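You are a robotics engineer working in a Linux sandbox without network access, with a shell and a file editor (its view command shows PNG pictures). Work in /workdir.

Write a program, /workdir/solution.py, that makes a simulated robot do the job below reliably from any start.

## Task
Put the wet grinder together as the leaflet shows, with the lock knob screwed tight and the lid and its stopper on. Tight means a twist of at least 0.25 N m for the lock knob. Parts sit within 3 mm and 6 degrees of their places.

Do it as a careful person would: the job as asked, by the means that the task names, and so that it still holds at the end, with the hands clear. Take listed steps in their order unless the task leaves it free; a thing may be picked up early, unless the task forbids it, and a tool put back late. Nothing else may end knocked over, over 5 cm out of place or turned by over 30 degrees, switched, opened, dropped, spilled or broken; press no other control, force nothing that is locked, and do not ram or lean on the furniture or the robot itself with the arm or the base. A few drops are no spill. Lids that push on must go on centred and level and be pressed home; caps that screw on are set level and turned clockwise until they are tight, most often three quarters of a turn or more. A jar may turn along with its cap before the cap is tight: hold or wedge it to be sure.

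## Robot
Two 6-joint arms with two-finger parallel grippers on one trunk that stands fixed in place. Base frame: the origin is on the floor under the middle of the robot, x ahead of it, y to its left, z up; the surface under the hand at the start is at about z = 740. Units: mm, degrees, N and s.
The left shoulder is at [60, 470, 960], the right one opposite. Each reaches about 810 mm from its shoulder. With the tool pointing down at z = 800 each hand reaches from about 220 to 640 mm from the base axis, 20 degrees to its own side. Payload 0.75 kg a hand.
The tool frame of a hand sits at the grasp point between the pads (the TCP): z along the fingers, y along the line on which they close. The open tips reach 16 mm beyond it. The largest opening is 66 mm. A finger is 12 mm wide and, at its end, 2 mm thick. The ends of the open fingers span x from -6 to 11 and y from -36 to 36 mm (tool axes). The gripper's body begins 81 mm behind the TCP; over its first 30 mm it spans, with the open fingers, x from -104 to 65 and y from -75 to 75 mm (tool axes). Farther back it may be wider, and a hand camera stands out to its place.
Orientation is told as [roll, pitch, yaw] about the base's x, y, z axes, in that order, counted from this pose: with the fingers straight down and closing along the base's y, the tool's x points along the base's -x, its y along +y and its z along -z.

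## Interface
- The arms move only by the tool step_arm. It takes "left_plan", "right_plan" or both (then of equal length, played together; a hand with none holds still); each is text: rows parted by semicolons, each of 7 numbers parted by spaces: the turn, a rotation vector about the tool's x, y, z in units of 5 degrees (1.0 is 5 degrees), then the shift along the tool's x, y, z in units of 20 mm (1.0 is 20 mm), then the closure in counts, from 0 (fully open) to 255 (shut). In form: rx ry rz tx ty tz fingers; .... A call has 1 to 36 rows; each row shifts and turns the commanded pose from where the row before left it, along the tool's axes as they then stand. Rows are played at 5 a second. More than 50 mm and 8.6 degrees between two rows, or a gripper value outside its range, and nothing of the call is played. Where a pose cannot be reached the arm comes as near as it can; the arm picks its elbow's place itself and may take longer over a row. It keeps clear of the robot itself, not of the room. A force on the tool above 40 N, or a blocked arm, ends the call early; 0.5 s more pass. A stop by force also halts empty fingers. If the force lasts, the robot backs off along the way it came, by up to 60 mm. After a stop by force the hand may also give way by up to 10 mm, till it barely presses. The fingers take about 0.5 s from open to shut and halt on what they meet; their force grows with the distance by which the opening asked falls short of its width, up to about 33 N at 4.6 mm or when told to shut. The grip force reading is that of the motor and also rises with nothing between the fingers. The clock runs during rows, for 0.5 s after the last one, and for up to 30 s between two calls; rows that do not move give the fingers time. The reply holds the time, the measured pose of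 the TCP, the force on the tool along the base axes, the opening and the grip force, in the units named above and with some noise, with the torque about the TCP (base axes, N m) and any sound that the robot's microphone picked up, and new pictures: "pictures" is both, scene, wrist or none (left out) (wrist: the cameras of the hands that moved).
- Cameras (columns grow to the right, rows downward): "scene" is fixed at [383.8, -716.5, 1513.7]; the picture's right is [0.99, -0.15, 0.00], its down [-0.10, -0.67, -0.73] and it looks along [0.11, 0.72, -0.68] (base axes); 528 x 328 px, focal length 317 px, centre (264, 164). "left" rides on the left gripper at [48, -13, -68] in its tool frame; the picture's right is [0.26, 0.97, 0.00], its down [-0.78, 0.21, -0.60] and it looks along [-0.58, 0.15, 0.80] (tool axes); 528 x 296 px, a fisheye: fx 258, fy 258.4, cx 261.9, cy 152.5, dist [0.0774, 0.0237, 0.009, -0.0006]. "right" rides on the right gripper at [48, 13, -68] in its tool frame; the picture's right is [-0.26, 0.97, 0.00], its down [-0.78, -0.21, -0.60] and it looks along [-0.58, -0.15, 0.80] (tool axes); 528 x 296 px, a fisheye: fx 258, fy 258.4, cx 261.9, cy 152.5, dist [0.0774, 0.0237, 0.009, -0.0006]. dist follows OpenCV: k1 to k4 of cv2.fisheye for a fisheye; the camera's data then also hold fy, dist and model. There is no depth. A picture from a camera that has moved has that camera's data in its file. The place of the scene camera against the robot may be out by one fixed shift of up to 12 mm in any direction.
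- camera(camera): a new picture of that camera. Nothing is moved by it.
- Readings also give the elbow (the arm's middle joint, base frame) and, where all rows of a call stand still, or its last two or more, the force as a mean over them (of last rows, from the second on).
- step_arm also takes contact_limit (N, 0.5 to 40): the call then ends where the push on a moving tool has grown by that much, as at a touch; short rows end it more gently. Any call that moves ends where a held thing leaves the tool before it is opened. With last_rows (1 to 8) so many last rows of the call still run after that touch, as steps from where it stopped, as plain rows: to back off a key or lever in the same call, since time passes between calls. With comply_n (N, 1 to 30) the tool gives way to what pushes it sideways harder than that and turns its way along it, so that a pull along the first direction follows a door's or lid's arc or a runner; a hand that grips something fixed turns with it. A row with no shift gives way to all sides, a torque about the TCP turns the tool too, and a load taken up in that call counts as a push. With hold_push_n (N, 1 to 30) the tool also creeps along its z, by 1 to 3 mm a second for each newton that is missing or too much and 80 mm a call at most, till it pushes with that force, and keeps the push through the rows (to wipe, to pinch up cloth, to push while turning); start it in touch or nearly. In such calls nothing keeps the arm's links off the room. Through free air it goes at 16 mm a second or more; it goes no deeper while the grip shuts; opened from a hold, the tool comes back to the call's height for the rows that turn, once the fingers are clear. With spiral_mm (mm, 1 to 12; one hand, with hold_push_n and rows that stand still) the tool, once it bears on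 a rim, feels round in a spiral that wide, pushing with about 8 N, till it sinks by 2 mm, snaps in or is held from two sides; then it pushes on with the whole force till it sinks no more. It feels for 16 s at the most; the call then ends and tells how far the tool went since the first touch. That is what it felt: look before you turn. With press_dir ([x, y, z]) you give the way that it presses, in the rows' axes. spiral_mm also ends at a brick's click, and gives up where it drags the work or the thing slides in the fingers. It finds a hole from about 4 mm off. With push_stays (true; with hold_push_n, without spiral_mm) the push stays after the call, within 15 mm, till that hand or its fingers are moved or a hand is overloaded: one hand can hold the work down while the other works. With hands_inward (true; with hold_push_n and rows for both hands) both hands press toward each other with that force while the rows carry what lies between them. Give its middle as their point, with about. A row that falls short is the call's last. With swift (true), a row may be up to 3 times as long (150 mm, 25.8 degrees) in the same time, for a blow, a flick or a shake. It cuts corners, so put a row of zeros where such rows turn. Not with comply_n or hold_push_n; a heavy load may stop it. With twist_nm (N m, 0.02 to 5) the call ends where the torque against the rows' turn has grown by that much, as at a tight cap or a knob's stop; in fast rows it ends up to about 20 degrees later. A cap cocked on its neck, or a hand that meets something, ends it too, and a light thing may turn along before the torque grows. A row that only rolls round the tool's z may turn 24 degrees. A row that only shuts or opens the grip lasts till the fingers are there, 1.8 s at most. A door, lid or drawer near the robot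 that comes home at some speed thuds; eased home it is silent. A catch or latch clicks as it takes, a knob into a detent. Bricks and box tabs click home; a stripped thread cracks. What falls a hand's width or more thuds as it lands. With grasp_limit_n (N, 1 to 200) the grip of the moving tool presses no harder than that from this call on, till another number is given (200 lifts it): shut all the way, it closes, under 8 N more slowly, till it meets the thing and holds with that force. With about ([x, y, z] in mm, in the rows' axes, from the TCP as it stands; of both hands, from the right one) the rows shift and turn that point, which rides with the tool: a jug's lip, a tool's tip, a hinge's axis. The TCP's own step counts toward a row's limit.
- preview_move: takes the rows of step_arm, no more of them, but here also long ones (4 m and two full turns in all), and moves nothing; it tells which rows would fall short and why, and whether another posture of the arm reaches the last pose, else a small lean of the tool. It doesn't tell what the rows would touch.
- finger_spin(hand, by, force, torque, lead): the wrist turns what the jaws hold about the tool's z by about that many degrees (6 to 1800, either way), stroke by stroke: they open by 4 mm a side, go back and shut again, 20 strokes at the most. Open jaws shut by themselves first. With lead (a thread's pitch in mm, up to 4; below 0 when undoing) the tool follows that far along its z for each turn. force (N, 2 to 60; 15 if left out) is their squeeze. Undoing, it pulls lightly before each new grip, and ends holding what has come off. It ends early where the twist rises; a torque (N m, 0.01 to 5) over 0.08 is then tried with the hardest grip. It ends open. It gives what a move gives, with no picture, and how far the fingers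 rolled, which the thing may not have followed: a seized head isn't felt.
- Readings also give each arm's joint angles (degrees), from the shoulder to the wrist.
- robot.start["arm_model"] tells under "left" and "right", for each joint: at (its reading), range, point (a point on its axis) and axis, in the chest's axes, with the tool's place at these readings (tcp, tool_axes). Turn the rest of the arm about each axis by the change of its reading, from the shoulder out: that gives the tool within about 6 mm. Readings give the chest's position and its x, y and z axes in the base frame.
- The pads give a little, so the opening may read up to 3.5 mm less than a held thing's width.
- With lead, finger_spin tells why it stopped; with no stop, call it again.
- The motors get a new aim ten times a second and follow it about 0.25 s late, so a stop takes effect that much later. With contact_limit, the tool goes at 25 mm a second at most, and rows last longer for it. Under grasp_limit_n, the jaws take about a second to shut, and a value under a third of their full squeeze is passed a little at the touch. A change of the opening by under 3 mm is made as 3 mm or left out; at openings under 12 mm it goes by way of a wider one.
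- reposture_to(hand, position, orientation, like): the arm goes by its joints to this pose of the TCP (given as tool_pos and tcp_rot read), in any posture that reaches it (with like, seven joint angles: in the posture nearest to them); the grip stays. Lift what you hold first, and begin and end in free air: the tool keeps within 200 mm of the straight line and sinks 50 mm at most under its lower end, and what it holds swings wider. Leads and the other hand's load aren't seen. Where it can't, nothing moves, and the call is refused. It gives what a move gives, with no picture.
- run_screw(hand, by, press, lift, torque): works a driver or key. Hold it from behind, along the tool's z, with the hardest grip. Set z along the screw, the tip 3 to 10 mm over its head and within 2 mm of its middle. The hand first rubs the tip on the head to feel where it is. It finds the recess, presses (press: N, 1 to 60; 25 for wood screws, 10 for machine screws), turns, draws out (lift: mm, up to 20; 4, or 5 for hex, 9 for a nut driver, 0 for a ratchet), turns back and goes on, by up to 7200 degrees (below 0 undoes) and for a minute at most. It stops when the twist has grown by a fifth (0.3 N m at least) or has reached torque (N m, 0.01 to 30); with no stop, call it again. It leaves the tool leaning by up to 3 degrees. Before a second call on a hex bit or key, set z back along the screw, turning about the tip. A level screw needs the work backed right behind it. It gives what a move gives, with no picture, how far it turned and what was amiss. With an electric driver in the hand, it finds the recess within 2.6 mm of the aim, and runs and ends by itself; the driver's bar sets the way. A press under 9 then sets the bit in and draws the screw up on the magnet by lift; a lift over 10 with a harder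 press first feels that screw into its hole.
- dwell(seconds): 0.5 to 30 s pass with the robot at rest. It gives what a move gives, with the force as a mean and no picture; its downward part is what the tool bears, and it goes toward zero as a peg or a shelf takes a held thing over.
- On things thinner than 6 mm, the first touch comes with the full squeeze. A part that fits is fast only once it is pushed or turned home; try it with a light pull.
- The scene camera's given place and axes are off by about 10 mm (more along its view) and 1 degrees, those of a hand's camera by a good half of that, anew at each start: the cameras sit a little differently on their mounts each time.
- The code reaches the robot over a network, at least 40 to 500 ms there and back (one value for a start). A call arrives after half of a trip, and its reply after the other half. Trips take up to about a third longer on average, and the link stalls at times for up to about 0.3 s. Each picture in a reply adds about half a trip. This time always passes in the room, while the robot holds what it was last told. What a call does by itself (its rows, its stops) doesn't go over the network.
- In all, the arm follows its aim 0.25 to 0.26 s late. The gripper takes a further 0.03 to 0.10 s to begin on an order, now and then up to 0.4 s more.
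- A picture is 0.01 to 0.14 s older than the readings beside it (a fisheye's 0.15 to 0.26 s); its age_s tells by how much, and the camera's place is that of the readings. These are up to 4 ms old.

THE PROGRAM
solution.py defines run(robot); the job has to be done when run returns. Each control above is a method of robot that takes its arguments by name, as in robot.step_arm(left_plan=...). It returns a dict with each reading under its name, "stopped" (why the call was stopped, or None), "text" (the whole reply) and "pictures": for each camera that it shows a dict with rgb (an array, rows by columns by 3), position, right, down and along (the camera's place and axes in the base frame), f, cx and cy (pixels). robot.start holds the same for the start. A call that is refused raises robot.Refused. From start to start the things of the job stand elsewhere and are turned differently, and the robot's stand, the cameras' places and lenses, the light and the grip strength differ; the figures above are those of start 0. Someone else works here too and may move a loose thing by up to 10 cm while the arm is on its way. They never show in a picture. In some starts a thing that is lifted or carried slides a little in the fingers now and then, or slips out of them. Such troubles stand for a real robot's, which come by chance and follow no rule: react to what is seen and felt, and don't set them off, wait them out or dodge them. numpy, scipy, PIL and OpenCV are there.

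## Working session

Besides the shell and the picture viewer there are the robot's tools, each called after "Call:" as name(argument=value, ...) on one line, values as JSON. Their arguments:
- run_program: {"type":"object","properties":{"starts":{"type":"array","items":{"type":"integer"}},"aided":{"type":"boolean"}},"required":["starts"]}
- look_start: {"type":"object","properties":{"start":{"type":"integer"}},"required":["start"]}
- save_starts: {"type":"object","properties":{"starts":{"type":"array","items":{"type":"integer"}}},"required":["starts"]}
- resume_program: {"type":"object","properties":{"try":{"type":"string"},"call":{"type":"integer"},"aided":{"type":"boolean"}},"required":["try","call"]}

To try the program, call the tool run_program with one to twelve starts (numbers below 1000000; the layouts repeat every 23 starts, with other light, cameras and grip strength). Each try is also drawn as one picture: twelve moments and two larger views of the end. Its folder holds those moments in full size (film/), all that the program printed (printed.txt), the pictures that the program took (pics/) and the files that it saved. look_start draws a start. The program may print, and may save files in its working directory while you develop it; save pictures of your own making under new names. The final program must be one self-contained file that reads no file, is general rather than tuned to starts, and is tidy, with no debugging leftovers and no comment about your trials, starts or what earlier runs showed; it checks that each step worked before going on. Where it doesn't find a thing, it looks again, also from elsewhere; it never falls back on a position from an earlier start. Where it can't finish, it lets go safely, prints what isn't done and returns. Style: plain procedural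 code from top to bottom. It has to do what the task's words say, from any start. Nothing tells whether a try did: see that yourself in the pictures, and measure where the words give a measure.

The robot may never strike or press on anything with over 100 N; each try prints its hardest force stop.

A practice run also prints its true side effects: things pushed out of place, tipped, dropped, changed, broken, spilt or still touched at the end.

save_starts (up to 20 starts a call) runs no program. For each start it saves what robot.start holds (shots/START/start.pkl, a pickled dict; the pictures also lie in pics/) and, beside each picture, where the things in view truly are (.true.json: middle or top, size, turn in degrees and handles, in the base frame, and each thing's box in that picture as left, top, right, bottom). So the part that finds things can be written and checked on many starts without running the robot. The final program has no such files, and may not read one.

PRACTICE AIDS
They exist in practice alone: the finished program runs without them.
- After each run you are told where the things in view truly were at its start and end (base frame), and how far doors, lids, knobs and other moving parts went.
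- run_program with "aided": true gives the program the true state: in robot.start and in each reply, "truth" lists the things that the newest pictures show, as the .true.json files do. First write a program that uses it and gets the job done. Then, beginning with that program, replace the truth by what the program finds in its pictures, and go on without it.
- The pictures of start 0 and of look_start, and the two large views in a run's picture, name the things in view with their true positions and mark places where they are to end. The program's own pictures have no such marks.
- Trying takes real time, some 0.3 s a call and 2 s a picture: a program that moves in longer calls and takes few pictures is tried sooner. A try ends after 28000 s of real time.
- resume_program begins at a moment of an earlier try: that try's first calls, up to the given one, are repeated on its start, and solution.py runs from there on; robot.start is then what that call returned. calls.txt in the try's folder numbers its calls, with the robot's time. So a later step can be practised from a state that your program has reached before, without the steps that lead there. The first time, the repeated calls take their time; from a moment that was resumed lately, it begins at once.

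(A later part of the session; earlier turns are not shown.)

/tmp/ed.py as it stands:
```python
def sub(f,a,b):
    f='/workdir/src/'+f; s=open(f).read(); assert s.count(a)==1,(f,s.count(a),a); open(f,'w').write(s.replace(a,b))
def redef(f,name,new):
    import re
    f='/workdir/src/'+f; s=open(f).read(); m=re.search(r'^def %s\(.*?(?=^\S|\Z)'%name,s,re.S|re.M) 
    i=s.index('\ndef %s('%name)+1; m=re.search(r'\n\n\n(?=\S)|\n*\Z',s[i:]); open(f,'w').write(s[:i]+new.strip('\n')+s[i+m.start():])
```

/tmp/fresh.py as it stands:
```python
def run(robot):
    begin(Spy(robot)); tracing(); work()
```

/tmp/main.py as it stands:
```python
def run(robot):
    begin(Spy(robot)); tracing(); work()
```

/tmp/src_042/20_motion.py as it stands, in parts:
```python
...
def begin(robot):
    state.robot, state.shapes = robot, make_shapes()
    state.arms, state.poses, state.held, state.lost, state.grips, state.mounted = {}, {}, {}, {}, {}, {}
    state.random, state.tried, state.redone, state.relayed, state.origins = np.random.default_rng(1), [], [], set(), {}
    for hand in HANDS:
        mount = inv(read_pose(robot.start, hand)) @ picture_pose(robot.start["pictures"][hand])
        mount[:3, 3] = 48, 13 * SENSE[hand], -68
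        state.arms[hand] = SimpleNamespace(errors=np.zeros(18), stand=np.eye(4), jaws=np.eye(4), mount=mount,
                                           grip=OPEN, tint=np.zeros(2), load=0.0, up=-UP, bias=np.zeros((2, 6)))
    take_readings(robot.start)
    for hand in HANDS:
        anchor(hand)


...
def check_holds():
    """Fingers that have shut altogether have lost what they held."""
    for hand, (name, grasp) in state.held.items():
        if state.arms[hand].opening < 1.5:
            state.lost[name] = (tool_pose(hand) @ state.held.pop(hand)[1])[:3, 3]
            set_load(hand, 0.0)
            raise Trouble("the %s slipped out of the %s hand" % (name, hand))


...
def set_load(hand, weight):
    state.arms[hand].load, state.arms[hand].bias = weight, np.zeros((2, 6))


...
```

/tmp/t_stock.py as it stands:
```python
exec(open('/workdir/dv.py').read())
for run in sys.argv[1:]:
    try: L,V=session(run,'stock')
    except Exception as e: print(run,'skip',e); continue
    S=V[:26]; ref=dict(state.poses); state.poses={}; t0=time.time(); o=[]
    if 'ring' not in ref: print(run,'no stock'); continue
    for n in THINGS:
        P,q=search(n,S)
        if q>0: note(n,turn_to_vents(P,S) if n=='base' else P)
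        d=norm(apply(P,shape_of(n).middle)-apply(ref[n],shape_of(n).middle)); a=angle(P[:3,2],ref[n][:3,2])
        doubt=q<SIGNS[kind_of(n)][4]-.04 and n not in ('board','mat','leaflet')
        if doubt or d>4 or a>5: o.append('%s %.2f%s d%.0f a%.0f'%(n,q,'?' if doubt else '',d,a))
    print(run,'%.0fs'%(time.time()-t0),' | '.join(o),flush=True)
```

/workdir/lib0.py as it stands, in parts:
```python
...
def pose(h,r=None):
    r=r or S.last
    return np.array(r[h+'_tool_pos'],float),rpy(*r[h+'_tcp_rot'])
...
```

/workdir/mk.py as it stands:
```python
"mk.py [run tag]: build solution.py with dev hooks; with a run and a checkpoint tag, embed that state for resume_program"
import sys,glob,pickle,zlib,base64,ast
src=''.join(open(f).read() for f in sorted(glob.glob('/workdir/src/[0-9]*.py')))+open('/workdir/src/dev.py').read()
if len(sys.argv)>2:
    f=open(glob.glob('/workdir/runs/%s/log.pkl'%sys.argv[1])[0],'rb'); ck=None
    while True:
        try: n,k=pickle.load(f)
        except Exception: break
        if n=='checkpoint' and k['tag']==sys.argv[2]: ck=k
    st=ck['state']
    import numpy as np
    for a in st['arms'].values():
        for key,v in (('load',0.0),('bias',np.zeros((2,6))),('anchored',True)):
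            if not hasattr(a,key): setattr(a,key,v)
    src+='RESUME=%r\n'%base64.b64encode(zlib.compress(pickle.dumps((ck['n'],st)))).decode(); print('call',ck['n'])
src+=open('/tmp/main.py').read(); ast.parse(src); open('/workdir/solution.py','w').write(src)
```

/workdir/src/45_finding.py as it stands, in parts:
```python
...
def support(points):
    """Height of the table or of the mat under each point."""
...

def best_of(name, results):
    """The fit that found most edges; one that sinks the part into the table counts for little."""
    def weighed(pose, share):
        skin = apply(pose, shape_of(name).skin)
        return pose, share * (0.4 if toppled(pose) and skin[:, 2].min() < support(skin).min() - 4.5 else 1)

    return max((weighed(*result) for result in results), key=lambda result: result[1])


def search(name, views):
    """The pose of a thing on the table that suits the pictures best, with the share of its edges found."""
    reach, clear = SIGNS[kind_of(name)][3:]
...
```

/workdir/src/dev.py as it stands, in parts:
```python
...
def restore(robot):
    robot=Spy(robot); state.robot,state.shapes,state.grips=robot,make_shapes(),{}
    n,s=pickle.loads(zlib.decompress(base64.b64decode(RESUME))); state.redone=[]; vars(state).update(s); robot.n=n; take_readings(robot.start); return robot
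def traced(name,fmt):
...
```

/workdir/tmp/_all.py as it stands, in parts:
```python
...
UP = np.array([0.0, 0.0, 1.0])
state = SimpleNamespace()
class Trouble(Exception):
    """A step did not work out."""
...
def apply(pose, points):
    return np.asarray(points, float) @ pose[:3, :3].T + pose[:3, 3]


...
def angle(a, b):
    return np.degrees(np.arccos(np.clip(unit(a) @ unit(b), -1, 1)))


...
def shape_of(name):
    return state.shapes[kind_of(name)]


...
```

View /workdir/tmp/a.png

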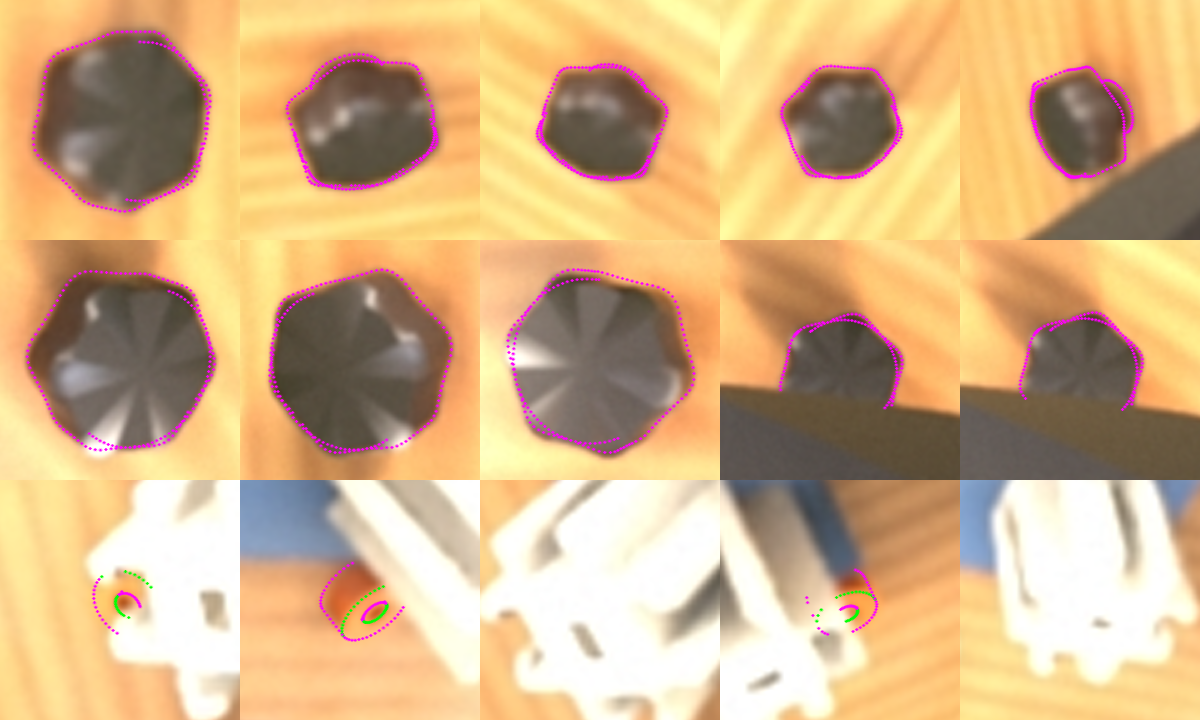

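```bash
cd /workdir && cat > /tmp/e.py <<'E'
exec(open('/tmp/ed.py').read())
redef('45_finding.py','best_of','''
def best_of(name, results):
    """The fit that found most edges. One that lays the part over counts for less unless the part has fallen,
    and for little if it sinks the part into the table."""
    def weighed(pose, share):
        skin = apply(pose, shape_of(name).skin)
        sunk = skin[:, 2].min() < support(skin).min() - 4.5
        return pose, share * (1 if angle(pose[:3, 2], UP) < 42 else 0.4 if sunk else 1 if name in state.fallen else 0.75)

    return max((weighed(*result) for result in results), key=lambda result: result[1])
''')
sub('20_motion.py','''    state.random, state.tried, state.redone, state.relayed, state.origins = np.random.default_rng(1), [], [], set(), {}
''','''    state.tried, state.redone, state.relayed, state.fallen, state.origins = [], [], set(), set(), {}
    state.random = np.random.default_rng(1)
''')
sub('20_motion.py','''            set_load(hand, 0.0)
            raise Trouble("the %s slipped''','''            state.fallen.add(name)
            set_load(hand, 0.0)
            raise Trouble("the %s slipped''')
sub('dev.py','state.redone=[];','state.redone=[]; state.fallen=set();')
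E
python3 /tmp/e.py; cat /tmp/t_fall.py; grep -h -B1 -A8 "slipped" runs/0{34,35,39,42}_*/printed.txt runs/042_*/trace.txt | grep -E "search|slipped" | cut -c1-150
```

```text
exec(open('/workdir/dv.py').read())
names=sys.argv[1].split(','); N=int(sys.argv[2]); rng=np.random.default_rng(5); tot={}
EXTRA={'holder':[rx(180)],'knob':[rx(180)],'plate':[rx(180)]}
for s in map(int,sys.argv[3:]):
    if glob.glob('runs/012_start%d'%s): session('012_start%d'%s)
    else: sviews(s)
    state.poses,state.table_edge=pickle.load(open(f'tmp/poses_{s}.pkl','rb')); P=state.poses; note('board',P['board'])
    st=plan_drag(); note('base',frame(st)@P['base']); B=P['base']
    for n in SEATS:
        clear,low=STAGES[kind_of(n)].clear,STAGES[kind_of(n)].low; low=max(low,0); goals,rise=raised(np.array(twins_of(n,B@SEATS[n])),low),clear+APPROACH-low
        if kind_of(n) in names:
            P0=P[n]; sh=shape_of(n)
            for i,ly in enumerate([np.eye(4)]+LYING.get(kind_of(n),[])+[e for e in EXTRA.get(kind_of(n),[]) if not any(np.allclose(e,l) for l in LYING.get(kind_of(n),[]))]):
                for k in range(N):
                    for _ in range(100):
                        c=apply(P0,sh.middle)[:2] if rng.random()<.6 or kind_of(n) in('drum','lid','roller','wiper') else np.array([320,-30.])
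                        c=c+rng.uniform(20,100)*circle(1,360)[rng.integers(360)]
                        T=set_down(n,shift(*c,0)@rz(rng.uniform(0,360))@ly@frame(-sh.middle)); sk=apply(T,sh.skin)
                        if distance(standing((n,'board','mat','racks')),sk).min()>6 and sk[:,0].min()>state.table_edge: break
                    P[n]=T; t0=time.time()
                    p=plan_carry(LEFT,n,T,goals,rise); q=None
                    if not p: q=plan_transfer(n,goals,rise)
                    a=tot.setdefault((kind_of(n),i),[0,0,0,[]]); a[0]+=1; a[2]=max(a[2],round(time.time()-t0))
                    if not p and not q: a[1]+=1; a[3].append('S%d(%d,%d y%d g%d h%d)'%(s,*c,heading(T[:2,2] if toppled(T) and i else T[:2,0]),distance(standing((n,'board','mat','racks')),sk,99).min(),len(handy_grips(RIGHT,n,[T],HOVER,5))))
        P[n]=B@SEATS[n]
for k,a in tot.items(): print(k,'%d/%d none, %ds'%(a[1],a[0],a[2]),' '.join(a[3][:7]))
Trouble: the holder slipped out of the right hand.
   [217] search holder [ 625.3 -117.8  779.8   88.5   90.4] 0.46
Trouble: the holder slipped out of the right hand.
   [287] search holder [ 628.5 -159.9  746.6  113.6   12.2] 0.49
256 Trouble: the holder slipped out of the left hand.
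1038 Trouble: the lid slipped out of the left hand.
Trouble: the holder slipped out of the left hand.
   [272] search holder [283.8 -82.3 739.9 -14.6   0.1] 0.47
Trouble: the lid slipped out of the left hand.
   [1052] search lid [632.7 381.9 746.5  -0.    0.4] 0.67
```

```bash
cd /workdir && (echo 042_start206; echo 042_start96 042_start205 039_start101) | xargs -L1 -P2 env OMP_NUM_THREADS=1 python3 /tmp/t_stock.py; cp /tmp/fresh.py /tmp/main.py; python3 mk.py; python3 -c "import ast;ast.parse(open('solution.py').read())"
```

```text
042_start96 31s wiper 1 0.59 d60 a0 | wiper 2 0.63 d60 a0
042_start205 37s ring 0.23? d1 a0
042_start206 109s plate 0.43? d10 a177 | knob 0.18? d6 a176 | ring 0.08? d111 a0
039_start101 49s ring 0.33? d1 a2
```

Call:
run_program(starts=[206,300,301,302,303,304,305,306,307,308,309,310])

```text
start 206: the program ran to its end; ended at 1666 s after 1180 calls; force stops 0; side effects: grinder wiper0 is still touched; picture: runs/043_start206/film.png
truly, at the start (base frame, mm): grinder base middle [504.0, 87.0, 875.0], turned -93.0 degrees; grinder drum middle [390.0, 379.0, 795.0], turned 89.0 degrees; roller holder middle [575.0, -140.0, 779.0], turned -90.0 degrees; stone roller middle [419.0, -137.0, 782.0], turned -90.0 degrees; batter wiper middle [390.0, -368.0, 785.0], turned -90.0 degrees; stone roller middle [419.0, -242.0, 782.0], turned -90.0 degrees; batter wiper middle [450.0, -368.0, 785.0], turned -90.0 degrees; pressure plate middle [692.0, -186.0, 748.0], turned -68.0 degrees; buffer ring middle [640.0, -109.0, 746.0], turned -29.0 degrees; grinder lid middle [632.0, 376.0, 792.0], turned 89.0 degrees; lid stopper middle [512.0, -316.0, 763.0], turned -162.0 degrees; lock knob middle [714.0, -366.0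, 752.0], turned -105.0 degrees; draining board middle [510.0, 378.0, 744.0], turned -91.0 degrees; draining board middle [490.0, -260.0, 751.0], turned -90.0 degrees
truly, at the end (base frame, mm): grinder base middle [398.0, 105.0, 875.0], turned -104.0 degrees; grinder drum middle [401.0, 104.0, 926.0], turned 136.0 degrees; roller holder middle [400.0, 104.0, 938.0], turned 75.0 degrees; stone roller middle [413.0, 154.0, 927.0], turned 79.0 degrees; batter wiper middle [347.0, 119.0, 1010.0], turned 164.0 degrees; stone roller middle [388.0, 54.0, 927.0], turned -103.0 degrees; batter wiper middle [450.0, -368.0, 785.0], turned -90.0 degrees; pressure plate middle [692.0, -186.0, 748.0], turned -68.0 degrees; buffer ring middle [640.0, -109.0, 746.0], turned -29.0 degrees; grinder lid middle [632.0, 376.0, 792.0], turned 89.0 degrees; lid stopper middle [512.0, -316.0, 763.0], turned -162.0 degrees; lock knob middle [714.0, -366.0, 752.0], turned -105.0 degrees; draining board middle [490.0, -260.0, 751.0], turned -90.0 degrees; draining board middle [510.0, 378.0, 744.0], turned -91.0 degrees
182    [182] stopped: stopped in row 2 (left hand): the held thing left the tool; the commanded pose is now the me
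689 Trouble: the wiper 1 stays 5 mm too high.
842 Trouble: the wiper 1 does not go into its place.
917 Trouble: the wiper 1 stays 7 mm too high.
1069 Trouble: the wiper 1 does not go into its place.
1114 Trouble: the wiper 1 stays 6 mm too high.
1122 Trouble: no free way for the left arm.
1128 Trouble: no free way for the left arm.
1134 Trouble: no free way for the left arm.
1139 Trouble: no free way for the left arm.
1144 Trouble: no free way for the left arm.
1144 Not done: wiper 1, wiper 2, plate, ring, knob, lid, stopper.
1148 Trouble: no place to put the wiper 1 down.
1156 Trouble: no place to put the wiper 1 down.
1164 Trouble: no place to put the wiper 1 down.
1172 Trouble: no place to put the wiper 1 down.
1180 Trouble: no place to put the wiper 1 down.
1180 The hands could not be cleared.

start 300: the program ran to its end; ended at 1730 s after 1202 calls; force stops 0; side effects: none; picture: runs/043_start300/film.png
truly, at the start (base frame, mm): grinder base middle [518.0, 92.0, 875.0], turned 93.0 degrees; grinder drum middle [392.0, 411.0, 795.0], turned 83.0 degrees; roller holder middle [648.0, -122.0, 776.0], turned 15.0 degrees; stone roller middle [419.0, -137.0, 782.0], turned -90.0 degrees; batter wiper middle [390.0, -368.0, 785.0], turned -90.0 degrees; stone roller middle [419.0, -242.0, 782.0], turned -90.0 degrees; batter wiper middle [450.0, -368.0, 785.0], turned -90.0 degrees; pressure plate middle [650.0, -247.0, 752.0], turned -51.0 degrees; buffer ring middle [753.0, -295.0, 746.0], turned 17.0 degrees; grinder lid middle [632.0, 380.0, 792.0], turned 83.0 degrees; lid stopper middle [529.0, -329.0, 763.0], turned -163.0 degrees; lock knob middle [574.0, -400.0, 760.0], turned 34.0 degrees; draining board middle [490.0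, -260.0, 751.0], turned -90.0 degrees; draining board middle [511.0, 396.0, 744.0], turned -97.0 degrees
truly, at the end (base frame, mm): grinder base middle [402.0, 103.0, 875.0], turned 84.0 degrees; grinder drum middle [401.0, 102.0, 925.0], turned 110.0 degrees; roller holder middle [400.0, 102.0, 938.0], turned 84.0 degrees; stone roller middle [405.0, 153.0, 927.0], turned 86.0 degrees; batter wiper middle [344.0, 108.0, 931.0], turned 175.0 degrees; stone roller middle [396.0, 50.0, 928.0], turned -97.0 degrees; batter wiper middle [458.0, 97.0, 931.0], turned -5.0 degrees; pressure plate middle [401.0, 104.0, 977.0], turned 76.0 degrees; buffer ring middle [401.0, 102.0, 991.0], turned 104.0 degrees; grinder lid middle [402.0, 102.0, 1010.0], turned 50.0 degrees; lid stopper middle [403.0, 101.0, 1059.0], turned -137.0 degrees; lock knob middle [400.0, 103.0, 1009.0], turned 12.0 degrees; draining board middle [511.0, 396.0, 744.0], turned -97.0 degrees; draining board middle [491.0, -260.0, 751.0], turned -90.0 degrees; lunch carrier leaflet middle [-40.0, 691.0, 1113.0], turned 0.0 degrees
1027    [1027] stopped: stopped in row 26 (left hand): the torque grew by the amount asked; the commanded pose is n
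1202 DONE

start 301: the program ran to its end; ended at 1625 s after 1064 calls; force stops 0; side effects: none; picture: runs/043_start301/film.png
truly, at the start (base frame, mm): grinder base middle [457.0, 79.0, 875.0], turned 80.0 degrees; grinder drum middle [318.0, 416.0, 795.0], turned 73.0 degrees; roller holder middle [596.0, -125.0, 776.0], turned -3.0 degrees; stone roller middle [369.0, -137.0, 782.0], turned -90.0 degrees; batter wiper middle [340.0, -368.0, 785.0], turned -90.0 degrees; stone roller middle [369.0, -242.0, 782.0], turned -90.0 degrees; batter wiper middle [400.0, -368.0, 785.0], turned -90.0 degrees; pressure plate middle [659.0, -227.0, 748.0], turned -122.0 degrees; buffer ring middle [525.0, -119.0, 754.0], turned -97.0 degrees; grinder lid middle [598.0, 383.0, 792.0], turned 91.0 degrees; lid stopper middle [470.0, -260.0, 763.0], turned 11.0 degrees; lock knob middle [632.0, -353.0, 752.0], turned 16.0 degrees; draining board middle [440.0, -260.0, 751.0], turned -90.0 degrees; draining board middle [476.0, 380.0, 744.0], turned -89.0 degrees
truly, at the end (base frame, mm): grinder base middle [419.0, 110.0, 875.0], turned 82.0 degrees; grinder drum middle [417.0, 109.0, 925.0], turned 106.0 degrees; roller holder middle [416.0, 109.0, 938.0], turned 82.0 degrees; stone roller middle [422.0, 160.0, 927.0], turned 83.0 degrees; batter wiper middle [474.0, 101.0, 931.0], turned -8.0 degrees; stone roller middle [406.0, 58.0, 927.0], turned -103.0 degrees; batter wiper middle [360.0, 116.0, 931.0], turned 173.0 degrees; pressure plate middle [416.0, 109.0, 977.0], turned 101.0 degrees; buffer ring middle [416.0, 109.0, 991.0], turned 0.0 degrees; grinder lid middle [418.0, 108.0, 1010.0], turned 73.0 degrees; lid stopper middle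 [418.0, 108.0, 1059.0], turned 17.0 degrees; lock knob middle [417.0, 110.0, 1009.0], turned -56.0 degrees; draining board middle [476.0, 380.0, 744.0], turned -89.0 degrees; draining board middle [439.0, -258.0, 751.0], turned -90.0 degrees
897    [897] stopped: stopped in row 9 (left hand): the torque grew by the amount asked; the commanded pose is now
1064 DONE

start 302: the program ran to its end; ended at 1669 s after 1051 calls; force stops 0; side effects: none; picture: runs/043_start302/film.png
truly, at the start (base frame, mm): grinder base middle [503.0, 125.0, 875.0], turned -90.0 degrees; grinder drum middle [383.0, 507.0, 795.0], turned 9.0 degrees; roller holder middle [690.0, -132.0, 771.0], turned -97.0 degrees; stone roller middle [419.0, -137.0, 782.0], turned -90.0 degrees; batter wiper middle [390.0, -368.0, 785.0], turned -90.0 degrees; stone roller middle [419.0, -242.0, 782.0], turned -90.0 degrees; batter wiper middle [450.0, -368.0, 785.0], turned -90.0 degrees; pressure plate middle [682.0, -236.0, 748.0], turned -90.0 degrees; buffer ring middle [544.0, -117.0, 754.0], turned -95.0 degrees; grinder lid middle [644.0, 400.0, 792.0], turned 85.0 degrees; lid stopper middle [506.0, -242.0, 763.0], turned 42.0 degrees; lock knob middle [528.0, -404.0, 760.0], turned 87.0 degrees; draining board middle [490.0, -260.0, 751.0], turned -90.0 degrees
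truly, at the end (base frame, mm): grinder base middle [455.0, 156.0, 875.0], turned -91.0 degrees; grinder drum middle [457.0, 155.0, 925.0], turned -67.0 degrees; roller holder middle [457.0, 155.0, 938.0], turned 89.0 degrees; stone roller middle [458.0, 206.0, 927.0], turned 90.0 degrees; batter wiper middle [400.0, 155.0, 931.0], turned 179.0 degrees; stone roller middle [456.0, 103.0, 928.0], turned -90.0 degrees; batter wiper middle [515.0, 154.0, 931.0], turned 0.0 degrees; pressure plate middle [456.0, 156.0, 977.0], turned 79.0 degrees; grinder lid middle [458.0, 154.0, 1010.0], turned 54.0 degrees; lid stopper middle [459.0, 155.0, 1059.0], turned 47.0 degrees; lock knob middle [457.0, 156.0, 1009.0], turned -149.0 degrees; draining board middle [523.0, 411.0, 744.0], turned -95.0 degrees; draining board middle [490.0, -260.0, 751.0], turned -90.0 degrees; lunch carrier leaflet middle [-40.0, 691.0, 1113.0], turned 0.0 degrees
889    [889] stopped: stopped in row 7 (left hand): the torque grew by the amount asked; the commanded pose is now
1051 DONE

start 303: the program ran to its end; ended at 1726 s after 1104 calls; force stops 0; side effects: none; picture: runs/043_start303/film.png
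truly, at the start (base frame, mm): grinder base middle [532.0, 123.0, 875.0], turned -87.0 degrees; grinder drum middle [366.0, 504.0, 795.0], turned -35.0 degrees; roller holder middle [703.0, -151.0, 771.0], turned -119.0 degrees; stone roller middle [419.0, -137.0, 782.0], turned -90.0 degrees; batter wiper middle [390.0, -368.0, 785.0], turned -90.0 degrees; stone roller middle [419.0, -242.0, 782.0], turned -90.0 degrees; batter wiper middle [450.0, -368.0, 785.0], turned -90.0 degrees; pressure plate middle [613.0, -254.0, 756.0], turned 23.0 degrees; buffer ring middle [578.0, -89.0, 751.0], turned 1.0 degrees; grinder lid middle [646.0, 487.0, 792.0], turned -87.0 degrees; lid stopper middle [508.0, -305.0, 763.0], turned 90.0 degrees; lock knob middle [665.0, -402.0, 752.0], turned 58.0 degrees; draining board middle [490.0, -260.0, 751.0], turned -90.0 degrees; draining board middle [512.0, 408.0, 744.0], turned -90.0 degrees
truly, at the end (base frame, mm): grinder base middle [434.0, 141.0, 875.0], turned -81.0 degrees; grinder drum middle [437.0, 141.0, 925.0], turned -93.0 degrees; roller holder middle [437.0, 141.0, 938.0], turned -82.0 degrees; stone roller middle [445.0, 90.0, 928.0], turned -80.0 degrees; batter wiper middle [380.0, 133.0, 931.0], turned -171.0 degrees; stone roller middle [429.0, 192.0, 928.0], turned 100.0 degrees; batter wiper middle [494.0, 149.0, 931.0], turned 10.0 degrees; pressure plate middle [436.0, 141.0, 977.0], turned -37.0 degrees; grinder lid middle [438.0, 140.0, 1010.0], turned -148.0 degrees; lid stopper middle [438.0, 140.0, 1059.0], turned 89.0 degrees; lock knob middle [436.0, 142.0, 1009.0], turned -143.0 degrees; draining board middle [512.0, 408.0, 744.0], turned -90.0 degrees; draining board middle [490.0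, -260.0, 751.0], turned -90.0 degrees; lunch carrier leaflet middle [-40.0, 691.0, 1113.0], turned 0.0 degrees
truly, parts that move: second window handle turns from 0 (shut) to 90 (open) degrees: 0 at the start, 0 to 0 on the way, 0 at the end
938    [938] stopped: stopped in row 7 (left hand): the torque grew by the amount asked; the commanded pose is now
1104 DONE

start 304: the program ran to its end; ended at 1688 s after 1066 calls; force stops 0; side effects: none; picture: runs/043_start304/film.png
truly, at the start (base frame, mm): grinder base middle [526.0, 119.0, 875.0], turned -83.0 degrees; grinder drum middle [387.0, 413.0, 795.0], turned 5.0 degrees; roller holder middle [667.0, -171.0, 771.0], turned -39.0 degrees; stone roller middle [419.0, -87.0, 782.0], turned -90.0 degrees; batter wiper middle [390.0, -318.0, 785.0], turned -90.0 degrees; stone roller middle [419.0, -192.0, 782.0], turned -90.0 degrees; batter wiper middle [450.0, -318.0, 785.0], turned -90.0 degrees; pressure plate middle [570.0, -138.0, 756.0], turned 179.0 degrees; buffer ring middle [663.0, -260.0, 746.0], turned -104.0 degrees; grinder lid middle [681.0, 541.0, 790.0], turned -138.0 degrees; lid stopper middle [509.0, -268.0, 763.0], turned -18.0 degrees; lock knob middle [515.0, -351.0, 760.0], turned 125.0 degrees; draining board middle [490.0, -210.0, 751.0], turned -90.0 degrees
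truly, at the end (base frame, mm): grinder base middle [456.0, 169.0, 875.0], turned -77.0 degrees; grinder drum middle [459.0, 170.0, 925.0], turned -50.0 degrees; roller holder middle [458.0, 170.0, 938.0], turned -77.0 degrees; stone roller middle [445.0, 220.0, 928.0], turned 106.0 degrees; batter wiper middle [514.0, 184.0, 931.0], turned 14.0 degrees; stone roller middle [470.0, 119.0, 927.0], turned -74.0 degrees; batter wiper middle [402.0, 157.0, 931.0], turned -167.0 degrees; pressure plate middle [458.0, 169.0, 977.0], turned -157.0 degrees; buffer ring middle [458.0, 169.0, 991.0], turned -19.0 degrees; grinder lid middle [459.0, 169.0, 1010.0], turned -173.0 degrees; lid stopper middle [459.0, 168.0, 1059.0], turned 44.0 degrees; lock knob middle [458.0, 169.0, 1009.0], turned -176.0 degrees; draining board middle [508.0, 446.0, 744.0], turned -87.0 degrees; draining board middle [490.0, -210.0, 751.0], turned -90.0 degrees
894    [894] stopped: stopped in row 13 (left hand): the torque grew by the amount asked; the commanded pose is no
1066 DONE

start 305: the program ran to its end; ended at 1917 s after 1122 calls; force stops 0; side effects: none; picture: runs/043_start305/film.png
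truly, at the start (base frame, mm): grinder base middle [475.0, 92.0, 875.0], turned -89.0 degrees; grinder drum middle [325.0, 378.0, 795.0], turned 76.0 degrees; roller holder middle [657.0, -142.0, 771.0], turned -111.0 degrees; stone roller middle [301.0, -102.0, 774.0], turned 103.0 degrees; batter wiper middle [364.0, -386.0, 785.0], turned -78.0 degrees; stone roller middle [366.0, -257.0, 782.0], turned -78.0 degrees; batter wiper middle [423.0, -374.0, 785.0], turned -78.0 degrees; pressure plate middle [519.0, -223.0, 756.0], turned 102.0 degrees; buffer ring middle [490.0, -92.0, 754.0], turned 35.0 degrees; grinder lid middle [635.0, 464.0, 791.0], turned 117.0 degrees; lid stopper middle [467.0, -300.0, 763.0], turned 102.0 degrees; lock knob middle [560.0, -341.0, 760.0], turned 173.0 degrees; draining board middle [440.0, -260.0, 751.0], turned -78.0 degrees; draining board middle [460.0, 393.0, 744.0], turned -90.0 degrees
truly, at the end (base frame, mm): grinder base middle [427.0, 127.0, 875.0], turned -100.0 degrees; grinder drum middle [428.0, 126.0, 925.0], turned 104.0 degrees; roller holder middle [429.0, 125.0, 938.0], turned -100.0 degrees; stone roller middle [436.0, 176.0, 928.0], turned 83.0 degrees; batter wiper middle [485.0, 115.0, 931.0], turned -9.0 degrees; stone roller middle [418.0, 75.0, 928.0], turned -102.0 degrees; batter wiper middle [371.0, 136.0, 931.0], turned 170.0 degrees; pressure plate middle [428.0, 127.0, 977.0], turned 103.0 degrees; grinder lid middle [428.0, 127.0, 1010.0], turned 58.0 degrees; lid stopper middle [429.0, 128.0, 1059.0], turned 82.0 degrees; lock knob middle [429.0, 126.0, 1009.0], turned 123.0 degrees; draining board middle [460.0, 393.0, 744.0], turned -90.0 degrees; draining board middle [440.0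, -260.0, 751.0], turned -78.0 degrees
949    [949] stopped: stopped in row 15 (left hand): the torque grew by the amount asked; the commanded pose is no
970 Trouble: no free way for the left arm.
1122 DONE

start 306: the program ran to its end; ended at 1505 s after 1091 calls; force stops 0; side effects: none; picture: runs/043_start306/film.png
truly, at the start (base frame, mm): grinder base middle [495.0, 104.0, 875.0], turned -91.0 degrees; grinder drum middle [394.0, 391.0, 795.0], turned 99.0 degrees; roller holder middle [644.0, -141.0, 776.0], turned 39.0 degrees; stone roller middle [419.0, -137.0, 782.0], turned -90.0 degrees; batter wiper middle [390.0, -368.0, 785.0], turned -90.0 degrees; stone roller middle [419.0, -242.0, 782.0], turned -90.0 degrees; batter wiper middle [450.0, -368.0, 785.0], turned -90.0 degrees; pressure plate middle [575.0, -240.0, 756.0], turned 90.0 degrees; buffer ring middle [509.0, -76.0, 746.0], turned 39.0 degrees; grinder lid middle [634.0, 428.0, 792.0], turned 99.0 degrees; lid stopper middle [508.0, -305.0, 763.0], turned 90.0 degrees; lock knob middle [668.0, -373.0, 752.0], turned 117.0 degrees; draining board middle [490.0, -260.0, 751.0], turned -90.0 degrees; draining board middle [513.0, 409.0, 744.0], turned -81.0 degrees
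truly, at the end (base frame, mm): grinder base middle [438.0, 128.0, 875.0], turned -95.0 degrees; grinder drum middle [440.0, 127.0, 925.0], turned 73.0 degrees; roller holder middle [440.0, 127.0, 938.0], turned 85.0 degrees; stone roller middle [434.0, 76.0, 928.0], turned -97.0 degrees; batter wiper middle [382.0, 133.0, 931.0], turned 174.0 degrees; stone roller middle [444.0, 178.0, 927.0], turned 86.0 degrees; batter wiper middle [499.0, 123.0, 931.0], turned -5.0 degrees; pressure plate middle [440.0, 129.0, 977.0], turned -167.0 degrees; grinder lid middle [441.0, 128.0, 1010.0], turned 42.0 degrees; lid stopper middle [440.0, 127.0, 1059.0], turned 136.0 degrees; lock knob middle [440.0, 128.0, 1009.0], turned -50.0 degrees; draining board middle [513.0, 409.0, 744.0], turned -81.0 degrees; draining board middle [490.0, -260.0, 751.0], turned -90.0 degrees; lunch carrier leaflet middle [-40.0, 691.0, 1113.0], turned 0.0 degrees
1091 DONE

start 307: the program ran to its end; ended at 1901 s after 1255 calls; force stops 0; side effects: none; picture: runs/043_start307/film.png
truly, at the start (base frame, mm): grinder base middle [531.0, 126.0, 875.0], turned 177.0 degrees; grinder drum middle [380.0, 515.0, 795.0], turned -16.0 degrees; roller holder middle [721.0, -148.0, 771.0], turned -106.0 degrees; stone roller middle [419.0, -137.0, 782.0], turned -90.0 degrees; batter wiper middle [390.0, -368.0, 785.0], turned -90.0 degrees; stone roller middle [419.0, -242.0, 782.0], turned -90.0 degrees; batter wiper middle [450.0, -368.0, 785.0], turned -90.0 degrees; pressure plate middle [600.0, -218.0, 756.0], turned -148.0 degrees; buffer ring middle [623.0, -299.0, 754.0], turned -9.0 degrees; grinder lid middle [644.0, 428.0, 792.0], turned 89.0 degrees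; lid stopper middle [508.0, -212.0, 763.0], turned -102.0 degrees; lock knob middle [752.0, -406.0, 752.0], turned -53.0 degrees; draining board middle [490.0, -260.0, 751.0], turned -90.0 degrees
truly, at the end (base frame, mm): grinder base middle [461.0, 167.0, 875.0], turned 175.0 degrees; grinder drum middle [461.0, 164.0, 925.0], turned -45.0 degrees; roller holder middle [461.0, 165.0, 938.0], turned -5.0 degrees; stone roller middle [514.0, 162.0, 928.0], turned -5.0 degrees; batter wiper middle [468.0, 222.0, 931.0], turned 84.0 degrees; stone roller middle [410.0, 167.0, 927.0], turned -178.0 degrees; batter wiper middle [456.0, 107.0, 931.0], turned -95.0 degrees; pressure plate middle [461.0, 165.0, 977.0], turned -114.0 degrees; grinder lid middle [461.0, 165.0, 1010.0], turned 44.0 degrees; lid stopper middle [462.0, 166.0, 1059.0], turned -106.0 degrees; lock knob middle [461.0, 165.0, 1009.0], turned 19.0 degrees; draining board middle [522.0, 430.0, 744.0], turned -91.0 degrees; draining board middle [491.0, -261.0, 751.0], turned -90.0 degrees; lunch carrier leaflet middle [-40.0, 691.0, 1113.0], turned 0.0 degrees
1085    [1085] stopped: stopped in row 17 (left hand): the torque grew by the amount asked; the commanded pose is n
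1255 DONE

start 308: the program ran to its end; ended at 1604 s after 1108 calls; force stops 0; side effects: none; picture: runs/043_start308/film.png
truly, at the start (base frame, mm): grinder base middle [488.0, 110.0, 875.0], turned -89.0 degrees; grinder drum middle [368.0, 423.0, 795.0], turned 141.0 degrees; roller holder middle [708.0, -145.0, 771.0], turned -91.0 degrees; stone roller middle [419.0, -137.0, 782.0], turned -90.0 degrees; batter wiper middle [390.0, -368.0, 785.0], turned -90.0 degrees; stone roller middle [419.0, -242.0, 782.0], turned -90.0 degrees; batter wiper middle [450.0, -368.0, 785.0], turned -90.0 degrees; pressure plate middle [621.0, -248.0, 756.0], turned -129.0 degrees; buffer ring middle [507.0, -98.0, 754.0], turned -40.0 degrees; grinder lid middle [637.0, 390.0, 792.0], turned 85.0 degrees; lid stopper middle [497.0, -164.0, 763.0], turned -62.0 degrees; lock knob middle [531.0, -410.0, 760.0], turned -157.0 degrees; draining board middle [515.0, 401.0, 744.0], turned -95.0 degrees; draining board middle [490.0, -260.0, 751.0], turned -90.0 degrees
truly, at the end (base frame, mm): grinder base middle [429.0, 145.0, 875.0], turned -91.0 degrees; grinder drum middle [432.0, 145.0, 925.0], turned 77.0 degrees; roller holder middle [432.0, 144.0, 938.0], turned 90.0 degrees; stone roller middle [432.0, 197.0, 927.0], turned 90.0 degrees; batter wiper middle [374.0, 145.0, 931.0], turned 180.0 degrees; stone roller middle [431.0, 92.0, 928.0], turned -91.0 degrees; batter wiper middle [489.0, 143.0, 931.0], turned -1.0 degrees; pressure plate middle [432.0, 145.0, 977.0], turned -80.0 degrees; buffer ring middle [431.0, 144.0, 991.0], turned 49.0 degrees; grinder lid middle [432.0, 144.0, 1010.0], turned 53.0 degrees; lid stopper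 middle [432.0, 145.0, 1059.0], turned -73.0 degrees; lock knob middle [431.0, 145.0, 1009.0], turned -69.0 degrees; draining board middle [515.0, 401.0, 744.0], turned -95.0 degrees; draining board middle [490.0, -260.0, 751.0], turned -90.0 degrees; lunch carrier leaflet middle [-40.0, 691.0, 1113.0], turned 0.0 degrees
948    [948] stopped: stopped in row 8 (left hand): the torque grew by the amount asked; the commanded pose is now
1108 DONE

start 309: the program ran to its end; ended at 1578 s after 1073 calls; force stops 0; side effects: none; picture: runs/043_start309/film.png
truly, at the start (base frame, mm): grinder base middle [479.0, 102.0, 875.0], turned -94.0 degrees; grinder drum middle [381.0, 450.0, 795.0], turned 103.0 degrees; roller holder middle [570.0, -124.0, 779.0], turned 52.0 degrees; stone roller middle [419.0, -137.0, 782.0], turned -90.0 degrees; batter wiper middle [390.0, -368.0, 785.0], turned -90.0 degrees; stone roller middle [419.0, -242.0, 782.0], turned -90.0 degrees; batter wiper middle [450.0, -368.0, 785.0], turned -90.0 degrees; pressure plate middle [679.0, -182.0, 748.0], turned -67.0 degrees; buffer ring middle [742.0, -285.0, 746.0], turned 118.0 degrees; grinder lid middle [678.0, 484.0, 791.0], turned 72.0 degrees; lid stopper middle [502.0, -261.0, 763.0], turned 76.0 degrees; lock knob middle [728.0, -397.0, 752.0], turned -47.0 degrees; draining board middle [509.0, 410.0, 744.0], turned -90.0 degrees
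truly, at the end (base frame, mm): grinder base middle [424.0, 144.0, 875.0], turned -104.0 degrees; grinder drum middle [426.0, 143.0, 925.0], turned 64.0 degrees; roller holder middle [425.0, 143.0, 938.0], turned 76.0 degrees; stone roller middle [436.0, 193.0, 928.0], turned 79.0 degrees; batter wiper middle [370.0, 158.0, 931.0], turned 166.0 degrees; stone roller middle [412.0, 92.0, 928.0], turned -106.0 degrees; batter wiper middle [481.0, 128.0, 931.0], turned -14.0 degrees; pressure plate middle [426.0, 143.0, 977.0], turned 69.0 degrees; buffer ring middle [425.0, 143.0, 991.0], turned -86.0 degrees; grinder lid middle [427.0, 142.0, 1010.0], turned 30.0 degrees; lid stopper middle [427.0, 142.0, 1059.0], turned 51.0 degrees; lock knob middle [426.0, 143.0, 1009.0], turned 35.0 degrees; draining board middle [509.0, 410.0, 744.0], turned -90.0 degrees; draining board middle [490.0, -260.0, 751.0], turned -90.0 degrees; lunch carrier leaflet middle [-40.0, 691.0, 1113.0], turned 0.0 degrees
922    [922] stopped: stopped in row 16 (left hand): the torque grew by the amount asked; the commanded pose is no
1073 DONE

start 310: the program ran to its end; ended at 2065 s after 1108 calls; force stops 0; side effects: none; picture: runs/043_start310/film.png
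truly, at the start (base frame, mm): grinder base middle [494.0, 72.0, 875.0], turned -90.0 degrees; grinder drum middle [379.0, 378.0, 795.0], turned 47.0 degrees; roller holder middle [573.0, -186.0, 779.0], turned -149.0 degrees; stone roller middle [418.0, -129.0, 782.0], turned -90.0 degrees; batter wiper middle [389.0, -359.0, 785.0], turned -90.0 degrees; stone roller middle [417.0, -234.0, 782.0], turned -90.0 degrees; batter wiper middle [449.0, -360.0, 785.0], turned -90.0 degrees; pressure plate middle [682.0, -253.0, 748.0], turned 50.0 degrees; buffer ring middle [646.0, -86.0, 746.0], turned 164.0 degrees; grinder lid middle [649.0, 400.0, 792.0], turned 92.0 degrees; lid stopper middle [507.0, -297.0, 763.0], turned 90.0 degrees; lock knob middle [697.0, -370.0, 752.0], turned -160.0 degrees; draining board middle [489.0, -252.0, 751.0], turned -90.0 degrees; draining board middle [528.0, 395.0, 744.0], turned -88.0 degrees
truly, at the end (base frame, mm): grinder base middle [430.0, 127.0, 875.0], turned -101.0 degrees; grinder drum middle [432.0, 127.0, 925.0], turned -5.0 degrees; roller holder middle [431.0, 126.0, 938.0], turned -101.0 degrees; stone roller middle [440.0, 177.0, 928.0], turned 80.0 degrees; batter wiper middle [375.0, 136.0, 931.0], turned 170.0 degrees; stone roller middle [420.0, 75.0, 928.0], turned -103.0 degrees; batter wiper middle [488.0, 114.0, 931.0], turned -10.0 degrees; pressure plate middle [432.0, 127.0, 977.0], turned -171.0 degrees; grinder lid middle [433.0, 128.0, 1010.0], turned 52.0 degrees; lid stopper middle [433.0, 129.0, 1059.0], turned 69.0 degrees; lock knob middle [432.0, 127.0, 1009.0], turned -6.0 degrees; draining board middle [528.0, 395.0, 744.0], turned -88.0 degrees; draining board middle [489.0,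 -252.0, 751.0], turned -90.0 degrees; lunch carrier leaflet middle [-40.0, 691.0, 1113.0], turned 0.0 degrees
627 Trouble: the plate is not where it was.
946    [946] stopped: stopped in row 7 (left hand): the torque grew by the amount asked; the commanded pose is now
1108 DONE
```

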